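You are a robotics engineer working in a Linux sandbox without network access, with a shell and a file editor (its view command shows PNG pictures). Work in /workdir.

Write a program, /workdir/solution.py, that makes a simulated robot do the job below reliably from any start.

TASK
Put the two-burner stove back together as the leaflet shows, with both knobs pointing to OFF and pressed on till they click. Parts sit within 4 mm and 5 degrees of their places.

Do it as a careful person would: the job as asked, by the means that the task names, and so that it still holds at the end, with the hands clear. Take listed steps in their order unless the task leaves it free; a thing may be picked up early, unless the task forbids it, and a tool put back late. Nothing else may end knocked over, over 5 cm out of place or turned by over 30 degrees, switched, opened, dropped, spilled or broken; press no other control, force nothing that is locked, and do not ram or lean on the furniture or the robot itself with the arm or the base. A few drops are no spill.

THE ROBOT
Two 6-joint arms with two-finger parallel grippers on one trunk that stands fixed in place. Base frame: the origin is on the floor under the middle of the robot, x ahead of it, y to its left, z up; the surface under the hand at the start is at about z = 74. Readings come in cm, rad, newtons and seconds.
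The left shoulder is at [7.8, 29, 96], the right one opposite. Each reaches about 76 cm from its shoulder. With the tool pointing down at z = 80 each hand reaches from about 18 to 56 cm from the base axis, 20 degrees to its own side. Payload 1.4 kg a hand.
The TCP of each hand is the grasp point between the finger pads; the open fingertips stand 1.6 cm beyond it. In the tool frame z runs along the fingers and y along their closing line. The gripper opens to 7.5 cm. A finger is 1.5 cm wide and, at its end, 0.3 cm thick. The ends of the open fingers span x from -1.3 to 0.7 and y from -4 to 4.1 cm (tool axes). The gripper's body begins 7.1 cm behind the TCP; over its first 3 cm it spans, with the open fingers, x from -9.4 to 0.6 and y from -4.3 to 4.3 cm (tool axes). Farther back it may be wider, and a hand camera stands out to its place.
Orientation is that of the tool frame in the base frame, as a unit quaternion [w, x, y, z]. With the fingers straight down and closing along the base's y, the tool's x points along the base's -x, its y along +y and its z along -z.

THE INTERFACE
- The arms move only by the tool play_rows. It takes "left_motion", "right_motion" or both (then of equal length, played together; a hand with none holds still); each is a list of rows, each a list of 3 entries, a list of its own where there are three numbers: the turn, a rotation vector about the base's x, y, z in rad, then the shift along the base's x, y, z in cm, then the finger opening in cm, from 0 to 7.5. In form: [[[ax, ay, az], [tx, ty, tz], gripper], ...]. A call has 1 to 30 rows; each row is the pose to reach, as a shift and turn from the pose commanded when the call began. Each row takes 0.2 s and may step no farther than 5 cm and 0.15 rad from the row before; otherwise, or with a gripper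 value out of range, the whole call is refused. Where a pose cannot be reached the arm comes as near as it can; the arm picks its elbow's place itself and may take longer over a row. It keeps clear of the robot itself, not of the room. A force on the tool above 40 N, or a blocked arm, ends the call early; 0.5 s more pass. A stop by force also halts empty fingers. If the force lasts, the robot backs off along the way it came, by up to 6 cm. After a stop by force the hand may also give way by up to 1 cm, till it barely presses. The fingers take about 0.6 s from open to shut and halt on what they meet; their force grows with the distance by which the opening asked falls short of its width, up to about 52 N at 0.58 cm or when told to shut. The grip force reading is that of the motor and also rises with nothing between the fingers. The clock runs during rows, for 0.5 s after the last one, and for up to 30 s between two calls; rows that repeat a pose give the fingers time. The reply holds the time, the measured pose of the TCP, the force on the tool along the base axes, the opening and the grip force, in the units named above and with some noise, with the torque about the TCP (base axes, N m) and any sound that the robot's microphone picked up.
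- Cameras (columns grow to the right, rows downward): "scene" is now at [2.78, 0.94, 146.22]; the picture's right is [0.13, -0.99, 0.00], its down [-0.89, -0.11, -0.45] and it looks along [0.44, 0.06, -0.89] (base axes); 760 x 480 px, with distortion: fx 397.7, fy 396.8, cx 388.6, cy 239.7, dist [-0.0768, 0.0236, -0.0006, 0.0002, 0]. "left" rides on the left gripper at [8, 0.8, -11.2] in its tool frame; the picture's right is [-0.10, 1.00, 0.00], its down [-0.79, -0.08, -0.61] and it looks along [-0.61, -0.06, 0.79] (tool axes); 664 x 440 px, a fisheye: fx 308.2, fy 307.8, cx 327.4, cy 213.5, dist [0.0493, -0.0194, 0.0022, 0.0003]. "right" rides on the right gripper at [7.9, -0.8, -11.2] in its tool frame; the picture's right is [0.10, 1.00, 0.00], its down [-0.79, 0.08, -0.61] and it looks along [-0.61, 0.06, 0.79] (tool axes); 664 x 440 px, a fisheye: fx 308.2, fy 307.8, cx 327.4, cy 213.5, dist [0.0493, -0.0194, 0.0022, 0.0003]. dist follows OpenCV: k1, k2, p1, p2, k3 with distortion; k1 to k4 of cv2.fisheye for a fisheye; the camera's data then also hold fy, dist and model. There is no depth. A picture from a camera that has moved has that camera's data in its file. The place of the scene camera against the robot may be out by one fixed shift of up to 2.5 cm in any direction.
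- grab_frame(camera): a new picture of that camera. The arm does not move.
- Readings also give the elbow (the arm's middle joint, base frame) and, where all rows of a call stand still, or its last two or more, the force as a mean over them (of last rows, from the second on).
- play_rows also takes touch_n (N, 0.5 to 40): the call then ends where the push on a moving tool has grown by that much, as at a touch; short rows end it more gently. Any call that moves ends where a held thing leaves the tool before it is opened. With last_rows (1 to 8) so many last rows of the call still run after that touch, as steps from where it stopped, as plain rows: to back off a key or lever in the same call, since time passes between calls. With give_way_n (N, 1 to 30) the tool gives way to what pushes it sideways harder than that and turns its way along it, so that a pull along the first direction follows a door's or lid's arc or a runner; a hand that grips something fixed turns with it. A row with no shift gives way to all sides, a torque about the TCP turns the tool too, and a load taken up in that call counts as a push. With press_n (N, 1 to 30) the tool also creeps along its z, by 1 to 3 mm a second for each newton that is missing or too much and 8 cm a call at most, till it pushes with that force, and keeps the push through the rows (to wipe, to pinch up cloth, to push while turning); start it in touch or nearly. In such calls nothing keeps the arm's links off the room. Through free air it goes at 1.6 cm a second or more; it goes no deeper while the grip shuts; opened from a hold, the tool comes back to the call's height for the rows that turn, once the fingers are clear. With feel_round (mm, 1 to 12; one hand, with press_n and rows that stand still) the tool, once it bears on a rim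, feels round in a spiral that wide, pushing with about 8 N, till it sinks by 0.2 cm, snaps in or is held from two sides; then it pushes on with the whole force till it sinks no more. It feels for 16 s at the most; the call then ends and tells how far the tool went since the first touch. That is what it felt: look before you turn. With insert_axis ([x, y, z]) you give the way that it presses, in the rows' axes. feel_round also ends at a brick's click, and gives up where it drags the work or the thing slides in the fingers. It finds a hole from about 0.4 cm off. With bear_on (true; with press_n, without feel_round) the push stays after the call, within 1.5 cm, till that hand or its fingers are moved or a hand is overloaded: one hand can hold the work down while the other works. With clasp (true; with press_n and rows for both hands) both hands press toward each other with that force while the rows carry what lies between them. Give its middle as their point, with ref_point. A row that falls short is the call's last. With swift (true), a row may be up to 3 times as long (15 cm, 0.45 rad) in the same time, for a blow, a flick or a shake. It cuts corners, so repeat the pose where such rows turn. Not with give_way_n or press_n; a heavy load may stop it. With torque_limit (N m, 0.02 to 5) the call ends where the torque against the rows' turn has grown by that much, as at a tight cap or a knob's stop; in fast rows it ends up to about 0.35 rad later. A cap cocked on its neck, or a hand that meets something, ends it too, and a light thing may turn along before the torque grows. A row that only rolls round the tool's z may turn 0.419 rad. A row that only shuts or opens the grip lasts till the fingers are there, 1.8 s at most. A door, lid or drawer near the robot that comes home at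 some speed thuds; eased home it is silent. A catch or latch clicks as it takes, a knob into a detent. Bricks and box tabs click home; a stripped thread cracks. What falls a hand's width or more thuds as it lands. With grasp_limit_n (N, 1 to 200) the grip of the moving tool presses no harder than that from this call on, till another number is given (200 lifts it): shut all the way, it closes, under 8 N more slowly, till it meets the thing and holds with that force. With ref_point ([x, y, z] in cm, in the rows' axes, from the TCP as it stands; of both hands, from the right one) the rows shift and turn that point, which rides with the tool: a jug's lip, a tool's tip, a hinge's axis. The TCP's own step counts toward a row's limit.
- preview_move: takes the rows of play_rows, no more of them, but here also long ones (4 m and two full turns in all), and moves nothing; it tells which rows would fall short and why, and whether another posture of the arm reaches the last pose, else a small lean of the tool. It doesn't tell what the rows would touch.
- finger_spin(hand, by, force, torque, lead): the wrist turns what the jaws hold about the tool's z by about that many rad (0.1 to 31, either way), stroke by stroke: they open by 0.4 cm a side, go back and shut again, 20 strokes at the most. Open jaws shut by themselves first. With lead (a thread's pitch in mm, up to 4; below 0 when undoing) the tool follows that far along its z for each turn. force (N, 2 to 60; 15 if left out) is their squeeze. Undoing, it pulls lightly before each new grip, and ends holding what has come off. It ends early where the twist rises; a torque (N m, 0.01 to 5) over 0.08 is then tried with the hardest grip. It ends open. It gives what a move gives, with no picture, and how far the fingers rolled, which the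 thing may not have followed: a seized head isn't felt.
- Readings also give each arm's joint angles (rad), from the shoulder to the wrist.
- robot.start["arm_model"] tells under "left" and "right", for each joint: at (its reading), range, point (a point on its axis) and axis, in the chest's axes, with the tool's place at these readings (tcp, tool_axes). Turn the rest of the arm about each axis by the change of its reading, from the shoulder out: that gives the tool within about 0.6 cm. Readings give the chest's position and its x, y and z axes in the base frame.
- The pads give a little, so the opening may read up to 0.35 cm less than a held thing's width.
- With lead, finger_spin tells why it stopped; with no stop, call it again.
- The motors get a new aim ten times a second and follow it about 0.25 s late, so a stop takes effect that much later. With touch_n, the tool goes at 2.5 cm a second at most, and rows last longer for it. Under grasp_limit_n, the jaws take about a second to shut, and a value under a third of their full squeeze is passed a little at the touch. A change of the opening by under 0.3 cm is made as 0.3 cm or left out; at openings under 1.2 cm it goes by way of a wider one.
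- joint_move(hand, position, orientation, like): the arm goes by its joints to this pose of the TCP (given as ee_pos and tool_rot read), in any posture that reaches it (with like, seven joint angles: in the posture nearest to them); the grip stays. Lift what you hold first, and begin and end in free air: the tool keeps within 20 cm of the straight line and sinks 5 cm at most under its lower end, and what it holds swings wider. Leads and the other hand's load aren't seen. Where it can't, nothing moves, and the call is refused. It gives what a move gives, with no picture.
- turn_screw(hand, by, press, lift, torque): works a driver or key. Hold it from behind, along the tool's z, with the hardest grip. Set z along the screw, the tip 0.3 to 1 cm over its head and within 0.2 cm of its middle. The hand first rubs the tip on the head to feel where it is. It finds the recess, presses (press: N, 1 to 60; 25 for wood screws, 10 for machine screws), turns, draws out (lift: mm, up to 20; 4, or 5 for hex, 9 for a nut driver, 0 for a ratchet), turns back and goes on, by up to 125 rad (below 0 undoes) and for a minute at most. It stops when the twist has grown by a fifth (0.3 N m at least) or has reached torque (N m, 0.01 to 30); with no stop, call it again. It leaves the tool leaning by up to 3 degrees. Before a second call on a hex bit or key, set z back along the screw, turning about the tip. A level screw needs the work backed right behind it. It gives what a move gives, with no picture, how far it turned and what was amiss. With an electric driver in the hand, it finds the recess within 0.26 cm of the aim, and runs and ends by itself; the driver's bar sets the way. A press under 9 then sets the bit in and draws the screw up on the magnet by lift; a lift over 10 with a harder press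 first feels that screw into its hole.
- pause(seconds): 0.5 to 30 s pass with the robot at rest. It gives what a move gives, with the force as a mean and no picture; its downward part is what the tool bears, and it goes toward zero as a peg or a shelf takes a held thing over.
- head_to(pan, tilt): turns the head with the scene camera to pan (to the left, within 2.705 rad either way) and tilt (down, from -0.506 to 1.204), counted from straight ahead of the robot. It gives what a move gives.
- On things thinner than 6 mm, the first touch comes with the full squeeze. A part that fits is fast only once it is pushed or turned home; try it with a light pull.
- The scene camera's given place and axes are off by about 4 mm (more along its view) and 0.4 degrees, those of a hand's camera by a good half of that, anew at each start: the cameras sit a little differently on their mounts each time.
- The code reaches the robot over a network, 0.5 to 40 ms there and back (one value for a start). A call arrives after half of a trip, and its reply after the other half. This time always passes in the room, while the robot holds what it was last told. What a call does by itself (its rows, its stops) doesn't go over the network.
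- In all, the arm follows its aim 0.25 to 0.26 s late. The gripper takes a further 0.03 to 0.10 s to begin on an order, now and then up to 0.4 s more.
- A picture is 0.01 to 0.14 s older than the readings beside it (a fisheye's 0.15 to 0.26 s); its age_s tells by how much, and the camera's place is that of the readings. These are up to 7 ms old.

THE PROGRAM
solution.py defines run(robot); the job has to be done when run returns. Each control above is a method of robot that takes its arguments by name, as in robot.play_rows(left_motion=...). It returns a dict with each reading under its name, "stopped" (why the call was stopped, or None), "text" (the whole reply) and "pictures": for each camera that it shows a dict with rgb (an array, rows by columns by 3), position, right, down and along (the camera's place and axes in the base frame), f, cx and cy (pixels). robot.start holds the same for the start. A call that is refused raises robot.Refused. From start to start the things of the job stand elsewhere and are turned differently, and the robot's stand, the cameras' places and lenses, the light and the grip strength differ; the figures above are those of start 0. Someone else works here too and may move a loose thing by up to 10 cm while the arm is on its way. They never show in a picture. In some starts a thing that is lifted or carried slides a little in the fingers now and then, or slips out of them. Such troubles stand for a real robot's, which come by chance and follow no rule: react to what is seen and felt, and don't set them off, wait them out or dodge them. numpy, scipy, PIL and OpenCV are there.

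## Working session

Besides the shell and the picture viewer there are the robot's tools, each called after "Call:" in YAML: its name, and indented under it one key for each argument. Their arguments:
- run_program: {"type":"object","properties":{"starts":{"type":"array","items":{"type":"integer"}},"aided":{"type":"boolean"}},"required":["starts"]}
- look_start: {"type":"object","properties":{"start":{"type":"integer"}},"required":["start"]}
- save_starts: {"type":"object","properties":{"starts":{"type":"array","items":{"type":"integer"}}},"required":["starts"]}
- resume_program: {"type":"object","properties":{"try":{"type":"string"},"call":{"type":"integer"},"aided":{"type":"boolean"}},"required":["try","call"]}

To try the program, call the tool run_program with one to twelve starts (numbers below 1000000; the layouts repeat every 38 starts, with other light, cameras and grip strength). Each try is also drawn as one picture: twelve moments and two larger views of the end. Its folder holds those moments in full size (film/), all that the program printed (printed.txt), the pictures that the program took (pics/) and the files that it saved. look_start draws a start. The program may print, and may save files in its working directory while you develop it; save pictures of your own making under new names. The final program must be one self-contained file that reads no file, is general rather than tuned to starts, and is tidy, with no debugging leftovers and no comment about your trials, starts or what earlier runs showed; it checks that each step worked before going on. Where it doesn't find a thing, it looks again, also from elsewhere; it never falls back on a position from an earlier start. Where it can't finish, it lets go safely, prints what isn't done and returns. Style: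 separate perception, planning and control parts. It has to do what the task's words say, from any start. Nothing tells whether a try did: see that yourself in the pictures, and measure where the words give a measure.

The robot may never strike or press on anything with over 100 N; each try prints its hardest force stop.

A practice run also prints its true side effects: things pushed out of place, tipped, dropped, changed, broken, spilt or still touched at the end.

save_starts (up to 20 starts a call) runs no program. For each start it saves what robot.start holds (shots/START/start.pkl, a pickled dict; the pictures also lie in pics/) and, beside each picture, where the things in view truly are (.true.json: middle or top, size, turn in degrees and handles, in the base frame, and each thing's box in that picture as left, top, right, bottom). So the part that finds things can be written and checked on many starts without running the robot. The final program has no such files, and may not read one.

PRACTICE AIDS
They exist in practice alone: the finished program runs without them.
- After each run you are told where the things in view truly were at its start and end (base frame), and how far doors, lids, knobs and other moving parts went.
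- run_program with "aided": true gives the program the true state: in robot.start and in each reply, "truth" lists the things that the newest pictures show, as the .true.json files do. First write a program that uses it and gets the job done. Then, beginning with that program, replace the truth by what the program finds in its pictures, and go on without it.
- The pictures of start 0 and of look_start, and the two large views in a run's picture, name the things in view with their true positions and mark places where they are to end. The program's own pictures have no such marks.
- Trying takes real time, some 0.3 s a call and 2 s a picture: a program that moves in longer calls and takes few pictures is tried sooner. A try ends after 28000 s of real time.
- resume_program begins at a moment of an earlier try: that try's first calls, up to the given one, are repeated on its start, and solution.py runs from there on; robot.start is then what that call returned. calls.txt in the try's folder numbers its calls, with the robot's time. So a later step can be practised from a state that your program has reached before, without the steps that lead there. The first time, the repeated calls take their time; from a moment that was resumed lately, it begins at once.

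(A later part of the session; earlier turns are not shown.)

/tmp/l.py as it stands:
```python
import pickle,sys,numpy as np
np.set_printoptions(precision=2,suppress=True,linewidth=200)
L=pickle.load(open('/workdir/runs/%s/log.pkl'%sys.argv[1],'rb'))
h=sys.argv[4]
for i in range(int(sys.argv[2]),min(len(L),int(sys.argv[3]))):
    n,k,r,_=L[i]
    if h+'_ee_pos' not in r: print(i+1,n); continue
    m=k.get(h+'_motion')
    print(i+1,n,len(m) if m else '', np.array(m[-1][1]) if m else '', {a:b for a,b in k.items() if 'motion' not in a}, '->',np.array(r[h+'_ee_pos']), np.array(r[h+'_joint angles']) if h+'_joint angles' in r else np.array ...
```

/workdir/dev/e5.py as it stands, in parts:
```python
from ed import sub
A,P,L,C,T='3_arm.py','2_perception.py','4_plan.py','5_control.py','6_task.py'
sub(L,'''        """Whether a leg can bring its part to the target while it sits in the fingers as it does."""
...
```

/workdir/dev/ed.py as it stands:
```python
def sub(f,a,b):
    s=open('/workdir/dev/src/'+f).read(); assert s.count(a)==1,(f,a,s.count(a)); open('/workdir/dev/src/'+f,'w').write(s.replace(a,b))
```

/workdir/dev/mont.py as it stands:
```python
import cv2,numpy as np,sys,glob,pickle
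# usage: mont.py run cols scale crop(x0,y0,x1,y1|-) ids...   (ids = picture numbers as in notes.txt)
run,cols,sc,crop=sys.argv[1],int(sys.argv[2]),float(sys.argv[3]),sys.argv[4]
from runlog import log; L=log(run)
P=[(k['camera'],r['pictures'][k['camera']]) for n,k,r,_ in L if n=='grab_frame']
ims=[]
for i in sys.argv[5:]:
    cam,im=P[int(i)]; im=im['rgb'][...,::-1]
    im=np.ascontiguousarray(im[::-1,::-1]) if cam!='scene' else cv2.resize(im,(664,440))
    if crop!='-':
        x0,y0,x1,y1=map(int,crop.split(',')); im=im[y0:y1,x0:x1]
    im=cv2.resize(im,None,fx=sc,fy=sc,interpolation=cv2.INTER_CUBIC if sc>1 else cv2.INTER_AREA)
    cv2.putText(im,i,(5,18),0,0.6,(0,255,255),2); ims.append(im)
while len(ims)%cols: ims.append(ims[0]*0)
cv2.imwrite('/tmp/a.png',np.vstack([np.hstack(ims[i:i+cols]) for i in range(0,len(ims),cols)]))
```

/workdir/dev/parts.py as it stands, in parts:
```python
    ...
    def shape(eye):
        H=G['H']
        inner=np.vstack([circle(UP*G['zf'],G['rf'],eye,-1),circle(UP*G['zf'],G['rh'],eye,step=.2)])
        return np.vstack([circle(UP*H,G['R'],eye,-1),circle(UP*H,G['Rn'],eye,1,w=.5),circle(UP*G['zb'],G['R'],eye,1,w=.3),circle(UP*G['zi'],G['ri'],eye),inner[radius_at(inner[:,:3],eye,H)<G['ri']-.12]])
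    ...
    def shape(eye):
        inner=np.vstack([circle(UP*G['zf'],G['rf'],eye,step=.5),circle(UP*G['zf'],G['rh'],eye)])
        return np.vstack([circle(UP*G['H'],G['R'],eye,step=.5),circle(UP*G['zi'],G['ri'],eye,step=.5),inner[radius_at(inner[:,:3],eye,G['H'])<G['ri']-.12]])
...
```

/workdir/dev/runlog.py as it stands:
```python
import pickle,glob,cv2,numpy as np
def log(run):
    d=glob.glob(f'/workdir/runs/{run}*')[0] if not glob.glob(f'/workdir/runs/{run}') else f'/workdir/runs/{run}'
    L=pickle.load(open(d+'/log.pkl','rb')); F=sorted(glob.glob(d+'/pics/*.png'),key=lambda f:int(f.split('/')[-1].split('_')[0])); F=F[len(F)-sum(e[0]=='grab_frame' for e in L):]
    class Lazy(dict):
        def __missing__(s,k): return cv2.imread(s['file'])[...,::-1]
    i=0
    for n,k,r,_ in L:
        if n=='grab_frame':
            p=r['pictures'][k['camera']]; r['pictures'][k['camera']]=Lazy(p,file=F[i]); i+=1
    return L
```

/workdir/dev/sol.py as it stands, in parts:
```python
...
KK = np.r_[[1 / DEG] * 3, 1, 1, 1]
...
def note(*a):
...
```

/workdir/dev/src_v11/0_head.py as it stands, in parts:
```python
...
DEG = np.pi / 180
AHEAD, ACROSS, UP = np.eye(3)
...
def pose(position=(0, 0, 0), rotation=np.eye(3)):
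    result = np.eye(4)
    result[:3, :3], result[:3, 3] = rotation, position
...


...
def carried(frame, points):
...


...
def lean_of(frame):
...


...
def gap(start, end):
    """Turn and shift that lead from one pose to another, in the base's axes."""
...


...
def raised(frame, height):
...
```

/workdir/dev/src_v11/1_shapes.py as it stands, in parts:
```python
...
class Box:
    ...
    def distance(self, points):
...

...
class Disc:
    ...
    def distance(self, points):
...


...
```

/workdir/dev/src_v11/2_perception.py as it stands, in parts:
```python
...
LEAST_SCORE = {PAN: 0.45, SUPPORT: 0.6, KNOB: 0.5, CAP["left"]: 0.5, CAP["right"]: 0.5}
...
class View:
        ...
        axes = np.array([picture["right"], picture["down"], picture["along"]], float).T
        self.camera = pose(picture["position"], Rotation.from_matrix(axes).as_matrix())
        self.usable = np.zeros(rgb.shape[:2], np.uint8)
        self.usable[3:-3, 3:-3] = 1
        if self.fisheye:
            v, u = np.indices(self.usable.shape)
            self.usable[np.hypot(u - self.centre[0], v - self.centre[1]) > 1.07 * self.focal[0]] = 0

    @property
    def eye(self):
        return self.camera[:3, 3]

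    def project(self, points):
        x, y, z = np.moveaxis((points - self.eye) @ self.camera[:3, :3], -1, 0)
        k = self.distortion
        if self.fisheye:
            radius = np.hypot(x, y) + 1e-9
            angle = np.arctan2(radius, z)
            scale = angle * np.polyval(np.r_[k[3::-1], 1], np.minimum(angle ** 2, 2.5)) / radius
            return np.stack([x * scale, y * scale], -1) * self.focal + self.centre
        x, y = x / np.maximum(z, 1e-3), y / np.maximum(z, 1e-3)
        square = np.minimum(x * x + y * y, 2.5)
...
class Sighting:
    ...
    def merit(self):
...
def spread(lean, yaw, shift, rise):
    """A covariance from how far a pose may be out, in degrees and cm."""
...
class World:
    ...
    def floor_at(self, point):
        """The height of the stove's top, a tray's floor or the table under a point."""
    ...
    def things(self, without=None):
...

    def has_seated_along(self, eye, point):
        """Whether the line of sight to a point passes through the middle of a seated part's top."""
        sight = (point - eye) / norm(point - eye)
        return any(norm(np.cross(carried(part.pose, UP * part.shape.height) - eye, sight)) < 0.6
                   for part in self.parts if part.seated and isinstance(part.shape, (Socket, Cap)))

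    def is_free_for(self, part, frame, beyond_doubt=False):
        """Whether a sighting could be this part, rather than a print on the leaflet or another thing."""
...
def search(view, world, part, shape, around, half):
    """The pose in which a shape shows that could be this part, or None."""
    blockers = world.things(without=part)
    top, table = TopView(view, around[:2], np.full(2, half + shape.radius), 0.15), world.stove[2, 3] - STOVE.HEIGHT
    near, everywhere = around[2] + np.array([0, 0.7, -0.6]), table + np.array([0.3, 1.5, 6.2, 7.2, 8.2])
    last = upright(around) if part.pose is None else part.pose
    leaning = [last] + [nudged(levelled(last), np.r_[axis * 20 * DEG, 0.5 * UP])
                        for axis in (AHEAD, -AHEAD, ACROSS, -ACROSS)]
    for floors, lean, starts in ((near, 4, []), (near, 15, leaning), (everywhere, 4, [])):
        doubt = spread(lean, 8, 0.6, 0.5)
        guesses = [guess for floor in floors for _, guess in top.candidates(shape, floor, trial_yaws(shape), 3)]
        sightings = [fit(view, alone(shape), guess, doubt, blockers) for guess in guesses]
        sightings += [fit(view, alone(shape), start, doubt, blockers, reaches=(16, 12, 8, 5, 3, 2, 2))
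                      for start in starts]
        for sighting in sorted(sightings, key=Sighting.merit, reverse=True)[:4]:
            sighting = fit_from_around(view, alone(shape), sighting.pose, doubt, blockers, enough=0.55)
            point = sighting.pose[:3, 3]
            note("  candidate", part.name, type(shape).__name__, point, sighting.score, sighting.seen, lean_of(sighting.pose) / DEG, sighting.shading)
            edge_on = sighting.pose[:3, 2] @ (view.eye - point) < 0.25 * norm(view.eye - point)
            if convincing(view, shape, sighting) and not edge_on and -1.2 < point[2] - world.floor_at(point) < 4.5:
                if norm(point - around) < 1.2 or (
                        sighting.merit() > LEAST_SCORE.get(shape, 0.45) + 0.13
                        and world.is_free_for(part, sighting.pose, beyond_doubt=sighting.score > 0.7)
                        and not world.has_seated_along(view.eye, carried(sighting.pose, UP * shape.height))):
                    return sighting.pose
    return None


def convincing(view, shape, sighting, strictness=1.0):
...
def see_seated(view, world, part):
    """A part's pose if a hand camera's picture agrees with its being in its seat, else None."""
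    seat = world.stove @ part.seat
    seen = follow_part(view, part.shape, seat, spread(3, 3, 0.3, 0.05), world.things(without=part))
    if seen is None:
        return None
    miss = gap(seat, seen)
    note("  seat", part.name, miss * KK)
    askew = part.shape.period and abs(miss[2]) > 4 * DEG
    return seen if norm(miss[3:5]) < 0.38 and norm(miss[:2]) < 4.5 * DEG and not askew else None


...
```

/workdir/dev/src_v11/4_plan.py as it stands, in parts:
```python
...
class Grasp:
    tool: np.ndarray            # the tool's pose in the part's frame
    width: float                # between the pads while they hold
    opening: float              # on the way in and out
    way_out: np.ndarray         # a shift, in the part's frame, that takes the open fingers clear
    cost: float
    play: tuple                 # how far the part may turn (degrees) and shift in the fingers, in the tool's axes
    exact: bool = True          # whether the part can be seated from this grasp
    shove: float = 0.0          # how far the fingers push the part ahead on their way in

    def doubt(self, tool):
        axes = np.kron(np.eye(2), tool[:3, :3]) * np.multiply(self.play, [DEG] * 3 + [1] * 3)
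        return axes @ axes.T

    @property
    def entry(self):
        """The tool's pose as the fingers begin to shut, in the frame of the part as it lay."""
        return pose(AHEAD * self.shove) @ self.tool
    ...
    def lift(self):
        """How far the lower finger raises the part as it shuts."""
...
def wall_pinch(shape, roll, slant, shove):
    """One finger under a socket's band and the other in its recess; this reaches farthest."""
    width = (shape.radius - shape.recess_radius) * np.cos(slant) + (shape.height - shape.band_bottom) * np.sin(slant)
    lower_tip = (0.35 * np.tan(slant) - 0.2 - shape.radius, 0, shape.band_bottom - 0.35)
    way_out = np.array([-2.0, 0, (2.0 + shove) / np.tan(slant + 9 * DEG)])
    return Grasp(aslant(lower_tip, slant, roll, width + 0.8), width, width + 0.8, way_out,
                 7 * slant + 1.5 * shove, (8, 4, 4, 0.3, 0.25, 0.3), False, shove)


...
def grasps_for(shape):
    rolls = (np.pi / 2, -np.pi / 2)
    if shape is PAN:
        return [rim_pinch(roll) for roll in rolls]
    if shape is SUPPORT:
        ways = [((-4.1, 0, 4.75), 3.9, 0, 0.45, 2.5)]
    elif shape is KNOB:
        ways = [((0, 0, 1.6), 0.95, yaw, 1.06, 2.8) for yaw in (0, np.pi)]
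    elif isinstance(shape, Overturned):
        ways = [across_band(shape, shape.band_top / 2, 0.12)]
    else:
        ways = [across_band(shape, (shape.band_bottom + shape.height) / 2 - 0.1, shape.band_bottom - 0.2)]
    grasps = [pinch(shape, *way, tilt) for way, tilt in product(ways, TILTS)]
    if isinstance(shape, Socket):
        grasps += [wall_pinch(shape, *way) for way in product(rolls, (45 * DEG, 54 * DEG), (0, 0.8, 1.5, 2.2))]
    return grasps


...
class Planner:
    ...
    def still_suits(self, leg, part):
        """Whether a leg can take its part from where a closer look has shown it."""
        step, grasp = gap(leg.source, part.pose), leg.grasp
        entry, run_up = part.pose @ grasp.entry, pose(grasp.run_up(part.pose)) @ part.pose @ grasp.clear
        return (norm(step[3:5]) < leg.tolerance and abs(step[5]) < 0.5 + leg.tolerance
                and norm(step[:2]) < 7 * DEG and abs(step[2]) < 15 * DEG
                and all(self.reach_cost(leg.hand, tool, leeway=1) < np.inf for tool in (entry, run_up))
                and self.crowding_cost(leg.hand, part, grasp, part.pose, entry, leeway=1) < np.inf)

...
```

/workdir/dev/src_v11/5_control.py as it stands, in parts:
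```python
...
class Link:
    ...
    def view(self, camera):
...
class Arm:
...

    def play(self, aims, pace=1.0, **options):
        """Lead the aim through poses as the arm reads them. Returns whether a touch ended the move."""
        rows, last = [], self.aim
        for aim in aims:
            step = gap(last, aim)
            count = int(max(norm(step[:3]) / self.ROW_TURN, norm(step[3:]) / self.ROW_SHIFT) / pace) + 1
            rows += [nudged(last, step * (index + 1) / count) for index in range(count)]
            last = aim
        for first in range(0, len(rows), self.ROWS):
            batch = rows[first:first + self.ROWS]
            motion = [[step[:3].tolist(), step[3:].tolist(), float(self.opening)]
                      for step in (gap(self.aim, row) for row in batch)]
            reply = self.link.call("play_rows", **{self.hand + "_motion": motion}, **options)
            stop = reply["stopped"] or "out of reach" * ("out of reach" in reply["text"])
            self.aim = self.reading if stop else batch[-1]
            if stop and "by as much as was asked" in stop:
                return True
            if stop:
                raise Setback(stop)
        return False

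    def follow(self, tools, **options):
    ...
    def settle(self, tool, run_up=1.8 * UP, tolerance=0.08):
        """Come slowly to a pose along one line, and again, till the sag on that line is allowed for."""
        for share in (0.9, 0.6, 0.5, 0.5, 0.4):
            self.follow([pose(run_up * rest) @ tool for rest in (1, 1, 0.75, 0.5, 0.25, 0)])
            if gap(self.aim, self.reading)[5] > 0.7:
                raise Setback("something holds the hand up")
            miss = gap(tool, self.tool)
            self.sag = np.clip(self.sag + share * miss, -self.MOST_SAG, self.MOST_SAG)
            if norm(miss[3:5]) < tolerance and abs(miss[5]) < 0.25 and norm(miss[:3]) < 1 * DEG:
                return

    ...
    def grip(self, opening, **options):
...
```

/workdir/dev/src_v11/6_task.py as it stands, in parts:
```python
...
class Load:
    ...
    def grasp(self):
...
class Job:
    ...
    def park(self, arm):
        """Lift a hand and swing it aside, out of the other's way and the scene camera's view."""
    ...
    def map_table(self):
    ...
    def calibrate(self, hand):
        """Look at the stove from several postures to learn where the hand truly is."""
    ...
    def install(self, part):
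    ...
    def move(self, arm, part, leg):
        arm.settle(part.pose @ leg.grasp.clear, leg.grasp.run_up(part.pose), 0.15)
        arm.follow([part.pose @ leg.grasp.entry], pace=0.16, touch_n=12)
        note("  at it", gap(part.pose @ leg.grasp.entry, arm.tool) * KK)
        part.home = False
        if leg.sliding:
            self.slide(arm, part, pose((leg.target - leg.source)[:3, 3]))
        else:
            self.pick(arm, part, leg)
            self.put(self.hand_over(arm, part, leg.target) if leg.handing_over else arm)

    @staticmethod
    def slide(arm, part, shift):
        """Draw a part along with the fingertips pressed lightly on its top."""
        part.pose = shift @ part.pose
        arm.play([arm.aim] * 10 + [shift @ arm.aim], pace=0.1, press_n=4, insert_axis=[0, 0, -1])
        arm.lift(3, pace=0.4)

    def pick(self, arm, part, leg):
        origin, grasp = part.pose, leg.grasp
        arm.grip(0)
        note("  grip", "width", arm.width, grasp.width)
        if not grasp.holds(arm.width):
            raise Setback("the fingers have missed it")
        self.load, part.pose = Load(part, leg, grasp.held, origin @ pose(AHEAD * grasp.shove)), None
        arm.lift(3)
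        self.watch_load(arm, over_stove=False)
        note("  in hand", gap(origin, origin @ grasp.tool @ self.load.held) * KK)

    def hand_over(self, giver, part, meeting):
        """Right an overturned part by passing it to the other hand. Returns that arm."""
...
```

View /tmp/a.png

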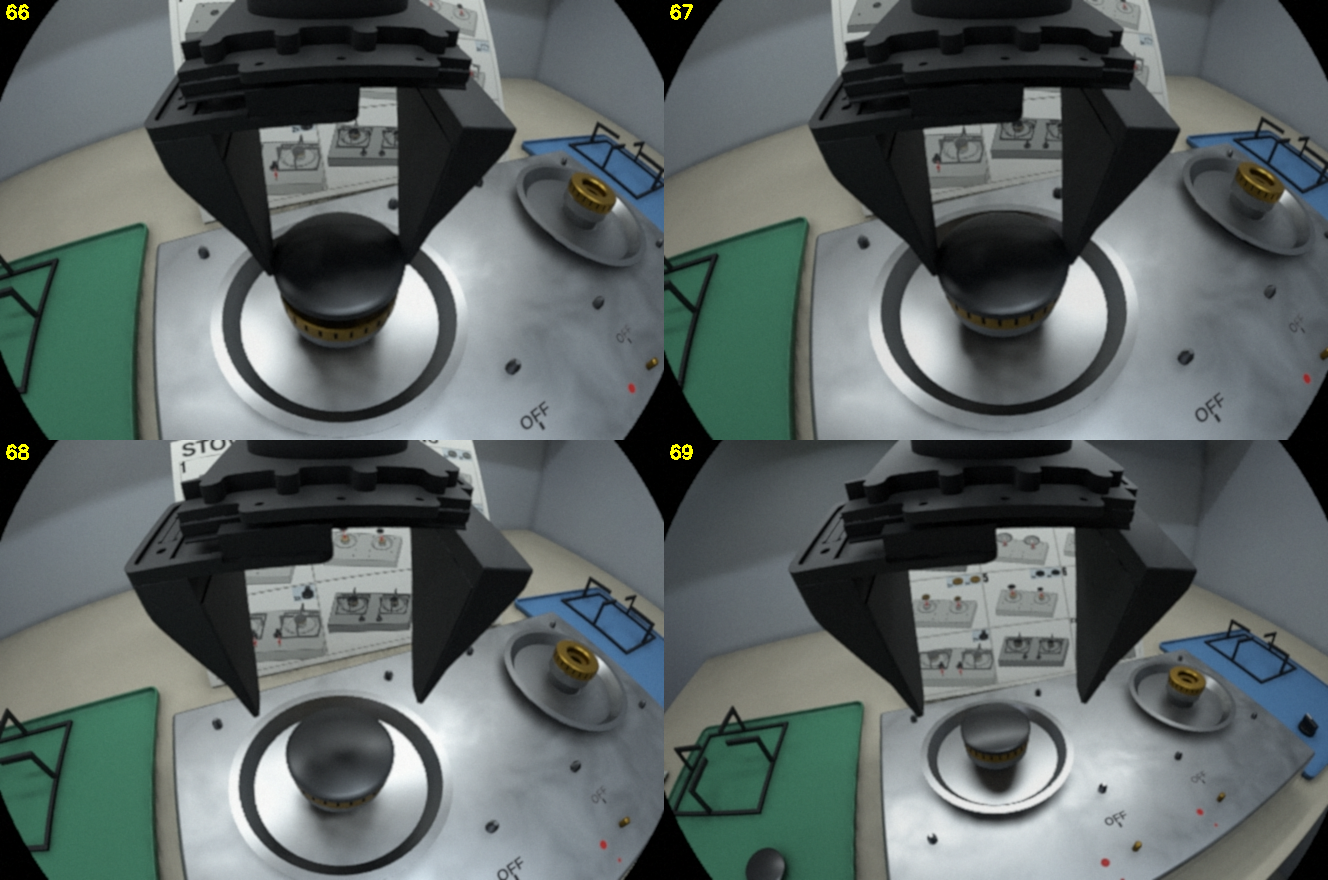

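```bash
cd /workdir/dev; cat > /tmp/e.py <<'EOF'
from ed import sub
sub('5_control.py', '''            if gap(self.aim, self.reading)[5] > 0.7:
''', '''            if gap(self.aim, self.reading)[5] > 0.7 and self.force[2] > 6:
''')
sub('5_control.py', '''    def play(self, aims, pace=1.0, **options):
''', '''    @property
    def force(self):
        return self.link.readings[self.hand + "_contact_force"]

    def play(self, aims, pace=1.0, **options):
''')
sub('2_perception.py', '''spread(3, 3, 0.3, 0.05), world.things(without=part))
''', '''spread(3, 3, 0.3, 0.05), world.things(without=part), 0.8)
''')
sub('2_perception.py', '''    def has_seated_along(self, eye, point):
''', '''    def is_on_base(self, part, frame):
        return part.base is not None and norm((self.stove @ part.seat - frame)[:3, 3]) < 0.8

    def has_seated_at(self, point):
        """Whether a point lies within a seated cup or ring."""
        return any(solid.distance(carried(inv(part.pose), [point]))[0] < 0 for part in self.parts
                   if part.seated and isinstance(part.shape, Socket) for solid in part.shape.solids)

    def has_seated_along(self, eye, point):
''')
sub('2_perception.py', '''            point = sighting.pose[:3, 3]
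            note("  candidate", part.name, type(shape).__name__, point, sighting.score, sighting.seen, lean_of(sighting.pose) / DEG, sighting.shading)
            edge_on = sighting.pose[:3, 2] @ (view.eye - point) < 0.25 * norm(view.eye - point)
            if convincing(view, shape, sighting) and not edge_on and -1.2 < point[2] - world.floor_at(point) < 4.5:
                if norm(point - around) < 1.2 or (
                        sighting.merit() > LEAST_SCORE.get(shape, 0.45) + 0.13
                        and world.is_free_for(part, sighting.pose, beyond_doubt=sighting.score > 0.7)
                        and not world.has_seated_along(view.eye, carried(sighting.pose, UP * shape.height))):
                    return sighting.pose
    return None
''', '''            note("  candidate", part.name, type(shape).__name__, sighting.pose[:3, 3], sighting.score, sighting.seen, lean_of(sighting.pose) / DEG, sighting.shading)
            if convincing(view, shape, sighting) and plausible(view, world, part, shape, sighting, around):
                return sighting.pose
    return None


def plausible(view, world, part, shape, sighting, around):
    """Whether a part can lie as it was sighted. More is asked of a sighting where it isn't expected."""
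    foot, top = carried(sighting.pose, [(0, 0, 0), UP * shape.height])
    edge_on = sighting.pose[:3, 2] @ (view.eye - foot) < 0.25 * norm(view.eye - foot)
    if edge_on or not -1.2 < foot[2] - world.floor_at(foot) < 4.5 or world.has_seated_at(top):
        return False
    if norm(foot - around) < 1.2 or world.is_on_base(part, sighting.pose):
        return True
    return (sighting.merit() > LEAST_SCORE.get(shape, 0.45) + 0.13 and not world.has_seated_along(view.eye, top)
            and world.is_free_for(part, sighting.pose, beyond_doubt=sighting.score > 0.7))
''')
EOF
PYTHONPATH=. python /tmp/e.py; ./build.sh; grep -n "class Socket" -A32 src/1_shapes.py; grep -n "^CUP\|^RING\|^CAP" -A2 src/1_shapes.py; grep -n "class Tray" -A22 src/1_shapes.py; grep -n "class Fingers" -A16 src/1_shapes.py
```

```text
186:class Socket:
187-    """A burner cup or flame ring: a band with a spigot below it and a recess on top."""
188-    colour: tuple
189-    radius: float
190-    height: float
191-    band_bottom: float
192-    recess_radius: float
193-    recess_floor: float
194-    period = 0
195-
196-    def __post_init__(self):
197-        self.solids = [Disc(self.radius, self.band_bottom, self.height)]
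198-
199-    def outline(self, eye):
200-        rim = self.height - 0.05
201-        afar = int(eye[2] > 45)     # from afar, the shaded back of the recess is what tells the size
202-        back = circle(self.recess_floor, self.recess_radius - 0.15, eye, -1, polarity=-afar, weight=0.4 + 0.6 * afar)
203-        floor = np.vstack([back, circle(self.recess_floor, 0.71, polarity=afar, step=0.12)])
204-        return np.vstack([circle(rim, self.radius, eye, -1, step=0.15),
205-                          circle(rim, self.radius, eye, 1, weight=0.5),
206-                          circle(self.band_bottom, self.radius, eye, 1, weight=0.2),
207-                          circle(rim - 0.03, self.recess_radius, eye, 1, weight=0.5),
208-                          circle(rim - 0.03, self.recess_radius, eye, -1, polarity=afar, weight=0.5 + afar),
209-                          seen_through(floor, eye, rim, self.recess_radius)])
210-
211-
212-@dataclass(eq=False)
213-class Cap:
214-    radius: float
215-    colour, period = ENAMEL, 0
216-    height, band_bottom = 1.2, 0.45
217-
218-    def __post_init__(self):
318:CUP = {"left": Socket(ALLOY, 2.9, 2.1, 0.95, 2.38, 1.38), "right": Socket(ALLOY, 2.3, 2.1, 0.95, 1.74, 1.38)}
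319:RING = {"left": Socket(BRASS, 3.0, 1.7, 0.6, 2.09, 0.97), "right": Socket(BRASS, 2.4, 1.7, 0.6, 1.46, 0.97)}
320:CAP = {"left": Cap(3.1), "right": Cap(2.5)}
321-SPIGOTS = (CUP, (1.24, 0.95), 0.95), (RING, (2.15, 1.5), 0.6), (CAP, (1.8, 1.2), 0.56)     # kind, radii, length
322-OTHER_WAY_UP = {kind[side]: Overturned(kind[side], radius, length)
130:class Tray:
131-    HALF, FLOOR, HEIGHT, WALL = np.array([19.5, 16.0]), 0.4, 1.2, 0.5
132-    radius = 20
133-
134-    def __init__(self):
135-        (x, y), top = self.HALF, self.HEIGHT
136-        self.whole = Box((-x, -y, 0), (x, y, top))
137-        self.solids = [wall for sign in (1, -1) for wall in (Box((sign * x, -y, 0), (sign * (x - self.WALL), y, top)),
138-                                                             Box((-x, sign * y, 0), (x, sign * (y - self.WALL), top)))]
139-
140-    def outline(self, eye):
141-        return self.whole.outline(eye, 0)
142-
143-
144-class Leaflet:
145-    """A board that leans away from the stove; its frame lies in the middle of its foot."""
146-    HALF, TOP, STAND = 21.0, np.array([16.7, 0, 24.0]), 2.6
147-    radius = np.inf
148-
149-    def __init__(self):
150-        self.solids = [self]
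151-
152-    def distance(self, points):
285:class Fingers:
286-    """The two fingers in the tool's frame; the hand's camera faces their side at x = NEAR."""
287-    opening: float
288-    TIP, NEAR, FAR = 1.65, 0.63, -0.65
289-    FLARE = 0.72                                            # widening toward -x for each cm from the tip
290-    THICKNESS = ((TIP, 0.3), (-1.04, 0.77), (-3.8, 1.92))   # (z, thickness)
291-    solids = ()
292-
293-    def outline(self, eye):
294-        rows = []
295-        for sign in (1, -1):
296-            inner, out = sign * (self.opening / 2 + 0.03), sign * ACROSS
297-            tip, bend, root = [(self.NEAR, inner + sign * thickness, z) for z, thickness in self.THICKNESS]
298-            near, far = (self.NEAR, inner, self.TIP), (self.FAR, inner, self.TIP)
299-            rows += [segment(root, bend, out, 1, 0.5, 0.25), segment(bend, tip, out, 1, 1, 0.22),
300-                     segment(tip, near, UP, 1, 2), segment(near, far, -out, 1, 0.5, 0.3),
301-                     segment(far, far - 3.6 * np.array([self.FLARE, 0, 1]), -out, 1, 0.5, 0.37)]
```

```bash
cd /workdir/dev; grep -an "== \|SETBACK\|no route\|at it\|grip \| seen\|tray\|T large burner cup" /workdir/runs/036_start244/notes.txt | cut -c1-170 | sed -n 1,50p
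```

```text
1:[4,0] tray left 0.83 1.00 [55.09 42.16 74.45] -4.57
2:[4,0] tray right 0.80 1.00 [ 53.97 -45.48  74.45] -1.12
23:[29,8] == left drip pan left final cost 1.73 tilt 56.00 w 0.40 0.00 yaws 94.39 29.88
26:[33,9]   seen [ 0.    0.   -0.   -0.37  0.31 -0.06]
28:[37,10]   seen [ 0.    0.   -0.   -0.37  0.34  0.02]
29:[39,10]   at it [-0.21  0.04 -0.02  0.02 -0.06 -0.02]
30:[40,10]   grip width 0.43 0.40
48:[59,15] == right drip pan right final cost 1.69 tilt 56.00 w 0.40 0.00 yaws -90.00 -45.12
50:[64,16]   seen [ 0.    0.   -0.    0.09 -0.18 -0.06]
52:[67,17]   seen [ 0.    0.   -0.   -0.04 -0.31 -0.09]
53:[69,17]   at it [-0.27  0.   -0.3   0.07 -0.05  0.13]
54:[70,17]   grip width 0.49 0.40
75:[93,23] == large burner cup right rest cost 11.35 tilt 45.00 w 1.18 1.50 yaws -0.02 104.88
77:[96,24]   seen [ 0.    0.   -0.    0.6  -0.74 -0.55]
79:[100,25]   seen [ 0.    0.    0.    0.65 -0.39 -0.55]
80:[102,25]   at it [-0.01 -0.2   0.11 -0.01  0.1   0.01]
81:[103,25]   grip width 0.00 1.18
82:[103,25] SETBACK the fingers have missed it 0.00
83:[110,26]       T large burner cup [83.7, -30.7, 75.0] 0
85:[110,26] tray left 0.85 1.00 [55.13 42.18 74.38] -4.55
86:[110,26] tray right 0.83 1.00 [ 54.1  -45.57  74.4 ] -1.12
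97:[110,26] no route for large burner cup [ 84.08 -29.39  74.56]
111:[113,27] no route for large burner cup [ 84.95 -29.69  74.01]
125:[116,28] no route for large burner cup [ 85.04 -29.97  73.93]
139:[119,29] no route for large burner cup [ 85.27 -29.97  73.92]
153:[122,30] no route for large burner cup [ 85.24 -29.95  74.03]
167:[125,31] no route for large burner cup [ 85.22 -29.89  74.  ]
181:[128,32] no route for large burner cup [ 85.22 -29.83  73.94]
195:[131,33] no route for large burner cup [ 85.2  -29.81  73.89]
209:[134,34] no route for large burner cup [ 85.17 -29.78  74.01]
223:[137,35] no route for large burner cup [ 85.22 -29.79  73.95]
237:[140,36] no route for large burner cup [ 85.13 -29.68  73.91]
251:[143,37] no route for large burner cup [ 85.05 -29.63  73.92]
265:[146,38] no route for large burner cup [ 85.27 -29.72  73.9 ]
279:[149,39] no route for large burner cup [ 85.22 -29.79  74.03]
293:[152,40] no route for large burner cup [ 85.2  -29.79  74.04]
307:[155,41] no route for large burner cup [ 85.14 -29.79  74.07]
321:[158,42] no route for large burner cup [ 85.19 -29.89  74.03]
335:[161,43] no route for large burner cup [ 85.07 -29.94  73.95]
349:[164,44] no route for large burner cup [ 85.15 -29.84  73.86]
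```

```bash
cd /workdir/dev; python mont.py 036_start244 2 1.0 - 24 25 27 ; python /tmp/l.py 036_start244 99 106 right | cut -c1-200; ls /workdir/runs/036_start244 /workdir/runs/036_start244/film
```

```text
100 grab_frame
101 play_rows 6 [ 0.02  0.36 -0.04] {} -> [ 71.72 -30.59  79.56] [-0.09  1.13  0.    1.13  0.07  1.5   1.48] [-6.4 -0.5  1.7] 1.98
102 play_rows 9 [ 3.46  0.09 -2.53] {'touch_n': 12} -> [ 75.16 -30.4   77.03] [-0.09  1.37  0.    0.75  0.2   1.5   1.49] [-8.6  0.1  2.1] 1.98
103 play_rows 1 [0. 0. 0.] {} -> [ 75.13 -30.45  76.92] [-0.09  1.38  0.    0.74  0.21  1.5   1.49] [-7.6  1.   1.7] 0.0
104 play_rows 1 [0. 0. 0.] {} -> [ 75.14 -30.44  76.96] [-0.09  1.38  0.    0.74  0.21  1.5   1.49] [ 1.1  0.1 -0.6] 1.39
105 play_rows 2 [-1.45 -0.02  1.37] {} -> [ 73.53 -30.34  77.81] [-0.09  1.26  0.    0.94  0.14  1.5   1.49] [ 8.1 -1.7 -2.8] 1.39
106 play_rows 3 [0. 0. 3.] {} -> [ 73.56 -30.36  80.71] [-0.09  1.2   0.    0.95  0.18  1.5   1.49] [-2.6  1.1 -1.1] 1.39
/workdir/runs/036_start244:
calls.txt
film
film.png
log.pkl
notes.txt
pics
printed.txt
solution.py

/workdir/runs/036_start244/film:
00_0s.png
01_31s.png
02_55s.png
03_78s.png
04_104s.png
05_127s.png
06_162s.png
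07_194s.png
08_242s.png
09_322s.png
10_417s.png
11_521s.png
```

View /tmp/a.png

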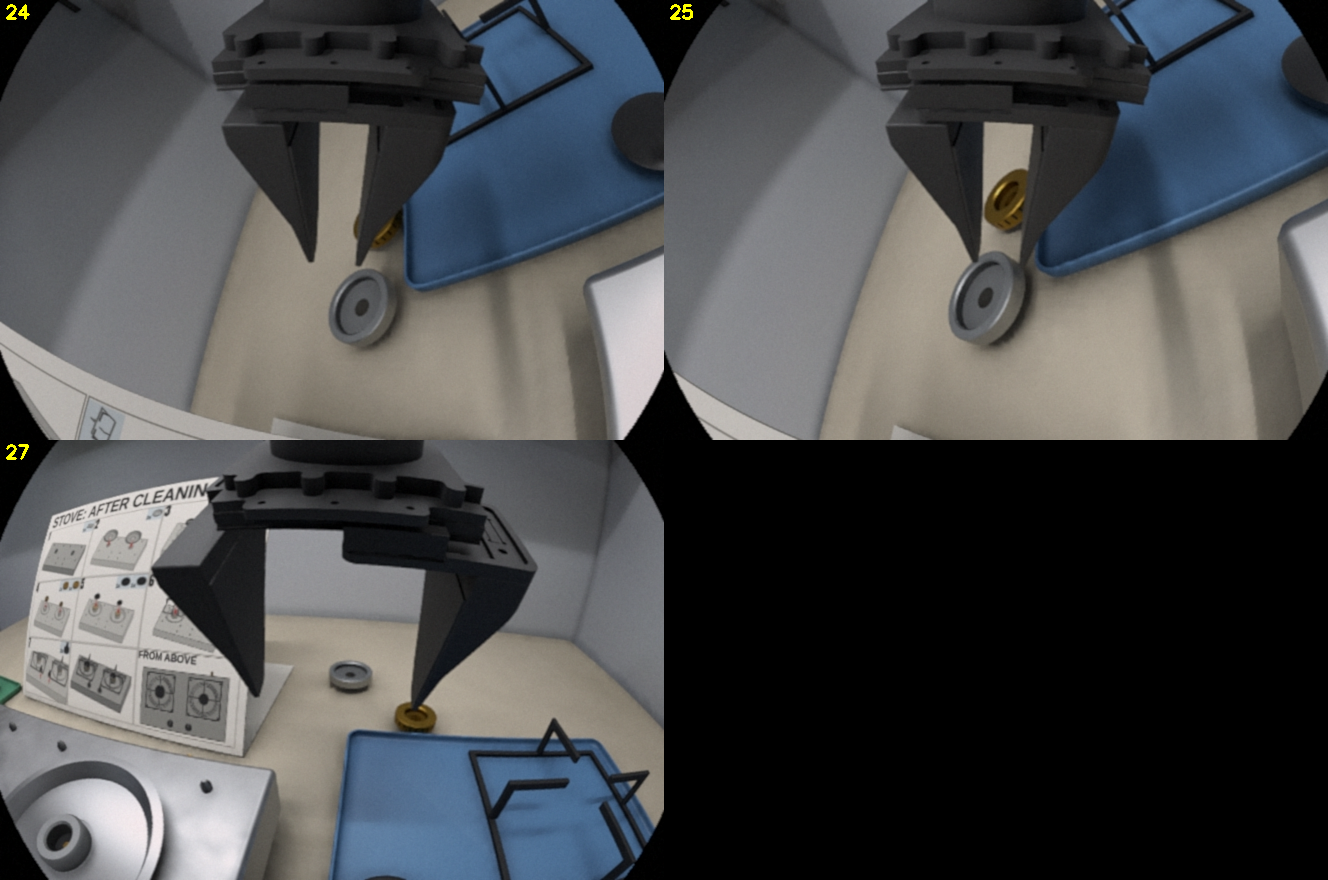

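```bash
cd /workdir/dev; cat tail.py; cat upto.py | head -40; cat planload.py | head -40; for d in /workdir/runs/0[23]*; do grep -a -A9 "== .*tilt \(45\|54\).00 w [0-9.]* \(0.80\|1.50\|2.20\)" $d/notes.txt 2>/dev/null | grep -a "== \|grip \|SETB" | sed "s|^|$(basename $d) |" | cut -c1-120; done
```

```text
# ---------------- DEV TAIL ----------------
import pickle, traceback, time
KK = np.r_[[1 / DEG] * 3, 1, 1, 1]
np.set_printoptions(precision=2, suppress=True, linewidth=200)
_LOG, _OUT, _TRUTH = [], [], {}
def note(*a):
    _OUT.append(f"[{len(_LOG)},{sum(e[0]=='grab_frame' for e in _LOG)-1}] " + " ".join(f"{x:.2f}" if isinstance(x, (float, np.floating)) else str(x) for x in a))
class _Rec:
    def __init__(s, r): s.r = r; s.start = r.start; s.Refused = r.Refused
    def __getattr__(s, n):
        def f(**k):
            r = getattr(s.r, n)(**k); _LOG.append((n, k, dict(r, pictures={c: {a: b for a, b in p.items() if a != 'rgb'} for c, p in (r.get('pictures') or {}).items()}), None))
            for t in r.get('truth') or []:
                if t['name'] in ('two-burner stove', 'stove leaflet') or 'tray' in t['name']: continue
                old = _TRUTH.setdefault(t['name'], [])
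                if n == 'grab_frame' and not any(np.allclose(o, t['centre'], atol=.3) for o in old):
                    if len(_LOG) > 30: note('      T', t['name'], t['centre'], t.get('tilt'))
                    old.append(t['centre'])
            extra = [l for l in r.get('text', '').split('\n') if any(w in l.lower() for w in ('sound', 'heard', 'click', 'thud', 'reach', 'slid', 'left the'))]
            extra = [l for l in extra if l != r.get('stopped')]
            if r.get('stopped') or extra: note('   !!', n, (r.get('stopped') or '').split(';')[0], extra)
            return r
        return f
_run = run
def run(robot):
    try: _run(_Rec(robot))
    except Exception: print(traceback.format_exc()[-1500:])
    finally:
        note('cpu', time.process_time())
        open('notes.txt', 'w').write('\n'.join(_OUT) + '\n'); pickle.dump(_LOG, open('log.pkl', 'wb'))
"""upto.py run call: replay a try up to a call and pickle the world and calibrations as plain data."""
import sys,pickle,types,os,numpy as np
from runlog import log
run,upto=sys.argv[1],int(sys.argv[2])
d=f'/workdir/runs/{run}'; L=log(run); m=types.ModuleType('m'); sys.modules['m']=m
exec(compile(open(d+'/solution.py').read(),'old','exec'),m.__dict__)
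class R:
    i=0; Refused=RuntimeError
    start=pickle.load(open(f"/workdir/shots/{run.split('start')[1]}/start.pkl",'rb'))
    def __getattr__(s,n):
        def f(**k):
            if R.i>=upto or L[R.i][0]!=n: raise KeyboardInterrupt(f'stop at {R.i}')
            R.i+=1; return L[R.i-1][2]
        return f
job=m.Job(R()); S=[]
nl=m.Planner.next_leg
def next_leg(pl,part):
    w=pl.world
    S.append(dict(call=R.i,name=part.name,stove=w.stove.copy(),fixtures=[('TRAY' if s is m.TRAY else 'LEAFLET',p) for s,p in (w.fixtures.values() if isinstance(w.fixtures,dict) else w.fixtures)],parts={p.name:(None if p.pose is None else p.pose.copy(),p.seated) for p in w.parts},
      cal={h:(c.errors.copy(),c.covariance.copy(),c.sighted_at.copy()) for h,c in pl.calibrations.items()}))
    return nl(pl,part)
m.Planner.next_leg=next_leg
try: job.run()
except BaseException as e: print(repr(e))
pickle.dump(S,open(d+'/plans.pkl','wb'))
import pickle, numpy as np
import sol as m
def load(run, index):
    S=pickle.load(open(f'/workdir/runs/{run}/plans.pkl','rb'))
    s=S[index] if isinstance(index,int) else [x for x in S if x['call']==index[0]][0]
    w=m.World(s['stove']); w.fixtures=dict(enumerate((getattr(m,n),p) for n,p in s['fixtures']))
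    for p in w.parts: p.pose,p.seated=s['parts'][p.name]
    cal={h:m.Calibration(h) for h in m.SIDE}
    for h,c in cal.items(): c.errors,c.covariance,c.sighted_at=s['cal'][h]
    return m.Planner(w,cal),[p for p in w.parts if p.name==s['name']][0]
020_start16 [91,22] == large burner cup right rest cost 11.43 tilt 45.00 w 1.18 1.50 yaws 14.91 -0.11
020_start16 [101,24]   grip width 1.13 1.18
023_start54 [106,26] == large burner cup right rest cost 11.32 tilt 45.00 w 1.18 1.50 yaws -0.12 104.54
023_start54 [116,28]   grip width 0.00 1.18
023_start54 [116,28] SETBACK the fingers have missed it 0.00
023_start54 [266,61] == small flame ring right rest cost 15.09 tilt 45.00 w 1.44 2.20 yaws -0.01 -45.46
023_start54 [275,63]   grip width 0.00 1.44
023_start54 [275,63] SETBACK the fingers have missed it 0.00
026_start130 [98,24] == large burner cup right rest cost 12.20 tilt 45.00 w 1.18 1.50 yaws -0.02 104.98
026_start130 [108,26]   grip width 1.17 1.18
026_start130 [292,70] == small flame ring right rest cost 14.94 tilt 45.00 w 1.44 1.50 yaws -0.01 -45.02
026_start130 [301,72]   grip width 1.45 1.44
032_start130 [122,27] == large burner cup right rest cost 11.84 tilt 45.00 w 1.18 1.50 yaws -0.02 104.98
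032_start130 [132,29]   grip width 0.46 1.18
032_start130 [132,29] SETBACK the fingers have missed it 0.46
032_start130 [294,64] == small flame ring right rest cost 16.17 tilt 45.00 w 1.44 2.20 yaws -0.00 -45.02
032_start130 [303,66]   grip width 0.00 1.44
032_start130 [303,66] SETBACK the fingers have missed it 0.00
032_start130 [310,67] == small flame ring right rest cost 18.18 tilt 45.00 w 1.44 2.20 yaws -0.00 -45.02
032_start168 [115,28] == large burner cup right rest cost 11.42 tilt 45.00 w 1.18 0.80 yaws 0.01 105.24
032_start168 [124,30]   grip width 1.15 1.18
034_start206 [96,23] == large burner cup right rest cost 13.58 tilt 45.00 w 1.18 2.20 yaws 14.99 -0.36
034_start206 [107,25]   grip width 0.00 1.18
034_start206 [107,25] SETBACK the fingers have missed it 0.00
034_start206 [264,59] == small flame ring right rest cost 15.02 tilt 45.00 w 1.44 2.20 yaws 0.01 -45.36
034_start206 [276,61]   grip width 1.44 1.44
036_start244 [93,23] == large burner cup right rest cost 11.35 tilt 45.00 w 1.18 1.50 yaws -0.02 104.88
036_start244 [103,25]   grip width 0.00 1.18
036_start244 [103,25] SETBACK the fingers have missed it 0.00
```

```bash
cd /workdir/dev; cat > /tmp/e.py <<'EOF'
from ed import sub
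sub('4_plan.py', '''    shove: float = 0.0          # how far the fingers push the part ahead on their way in
''', '''    shove: float = 0.0          # how far the part must first be pushed ahead to make room for the fingers
''')
sub('4_plan.py', '''(45 * DEG, 54 * DEG), (0, 0.8, 1.5, 2.2))]''', '''(45 * DEG, 54 * DEG), np.arange(6) * 0.5)]''')
sub('4_plan.py', '''    way_out = np.array([-2.0, 0, (2.0 + shove) / np.tan(slant + 9 * DEG)])
''', '''    way_out = np.array([-2.0, 0, 2.0 / np.tan(slant + 9 * DEG) + (shove > 0)])
''')
sub('4_plan.py', '''        return (norm(step[3:5]) < leg.tolerance and abs(step[5]) < 0.5 + leg.tolerance
''', '''        return (norm(step[3:5]) < leg.tolerance - 0.7 * (grasp.shove > 0) and abs(step[5]) < 0.5 + leg.tolerance
''')
sub('6_task.py', '''        arm.follow([part.pose @ leg.grasp.entry], pace=0.16, touch_n=12)
        note("  at it", gap(part.pose @ leg.grasp.entry, arm.tool) * KK)
        part.home = False
        if leg.sliding:
            self.slide(arm, part, pose((leg.target - leg.source)[:3, 3]))
        else:
            self.pick(arm, part, leg)
            self.put(self.hand_over(arm, part, leg.target) if leg.handing_over else arm)

    @staticmethod
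    def slide(arm, part, shift):
        """Draw a part along with the fingertips pressed lightly on its top."""
        part.pose = shift @ part.pose
''', '''        part.home = False
        if leg.grasp.shove:
            self.shove(arm, part, leg.grasp)
        elif leg.sliding:
            self.slide(arm, part, leg.grasp, pose((leg.target - leg.source)[:3, 3]))
        else:
            self.pick(arm, part, leg)
            self.put(self.hand_over(arm, part, leg.target) if leg.handing_over else arm)

    @staticmethod
    def shove(arm, part, grasp):
        """Push a cup or ring ahead with the lower fingertip on its band."""
        tool = raised(part.pose @ grasp.tool, part.shape.height - part.shape.band_bottom)
        before, after = (pose(part.pose[:3, 0] * ahead) @ tool for ahead in (-0.45, grasp.shove))
        part.pose = part.pose @ pose(AHEAD * grasp.shove)
        arm.follow([before, after], pace=0.16, touch_n=12)
        note("  shoved", gap(after, arm.tool) * KK)
        arm.follow([raised(before, 1)], pace=0.4)
        arm.lift(3, pace=0.4)

    @staticmethod
    def slide(arm, part, touch, shift):
        """Draw a part along with the fingertips pressed lightly on its top."""
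        arm.follow([part.pose @ touch.tool], pace=0.16, touch_n=12)
        part.pose = shift @ part.pose
''')
sub('6_task.py', '''        origin, grasp = part.pose, leg.grasp
        arm.grip(0)
''', '''        origin, grasp = part.pose, leg.grasp
        arm.follow([origin @ grasp.tool], pace=0.16, touch_n=12)
        note("  at it", gap(origin @ grasp.tool, arm.tool) * KK)
        arm.grip(0)
''')
sub('6_task.py', '''Load(part, leg, grasp.held, origin @ pose(AHEAD * grasp.shove)), None''', '''Load(part, leg, grasp.held, origin), None''')
EOF
PYTHONPATH=. python /tmp/e.py
cat > far_only.py <<'EOF'

class _Done(Exception): pass
def _far_only(self):
    for arm in self.arms.values():
        self.park(arm)
    self.map_table()
    self.calibrate("right")
    put = self.put
    def put_and_stop(arm):
        put(arm); raise _Done
    self.put = put_and_stop
    for part in self.world.parts:
        if part.name in ("large burner cup", "small flame ring"):
            try: self.install(part)
            except _Done: note("DONE", part.name)
            except Unfinished as e: note("FAILED", part.name)
Job.run = _far_only
ATTEMPTS = 9
EOF
./build.sh far_only.py; awk 'length>120' src/*.py | grep -v "note("
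```

```text
(no output)
```

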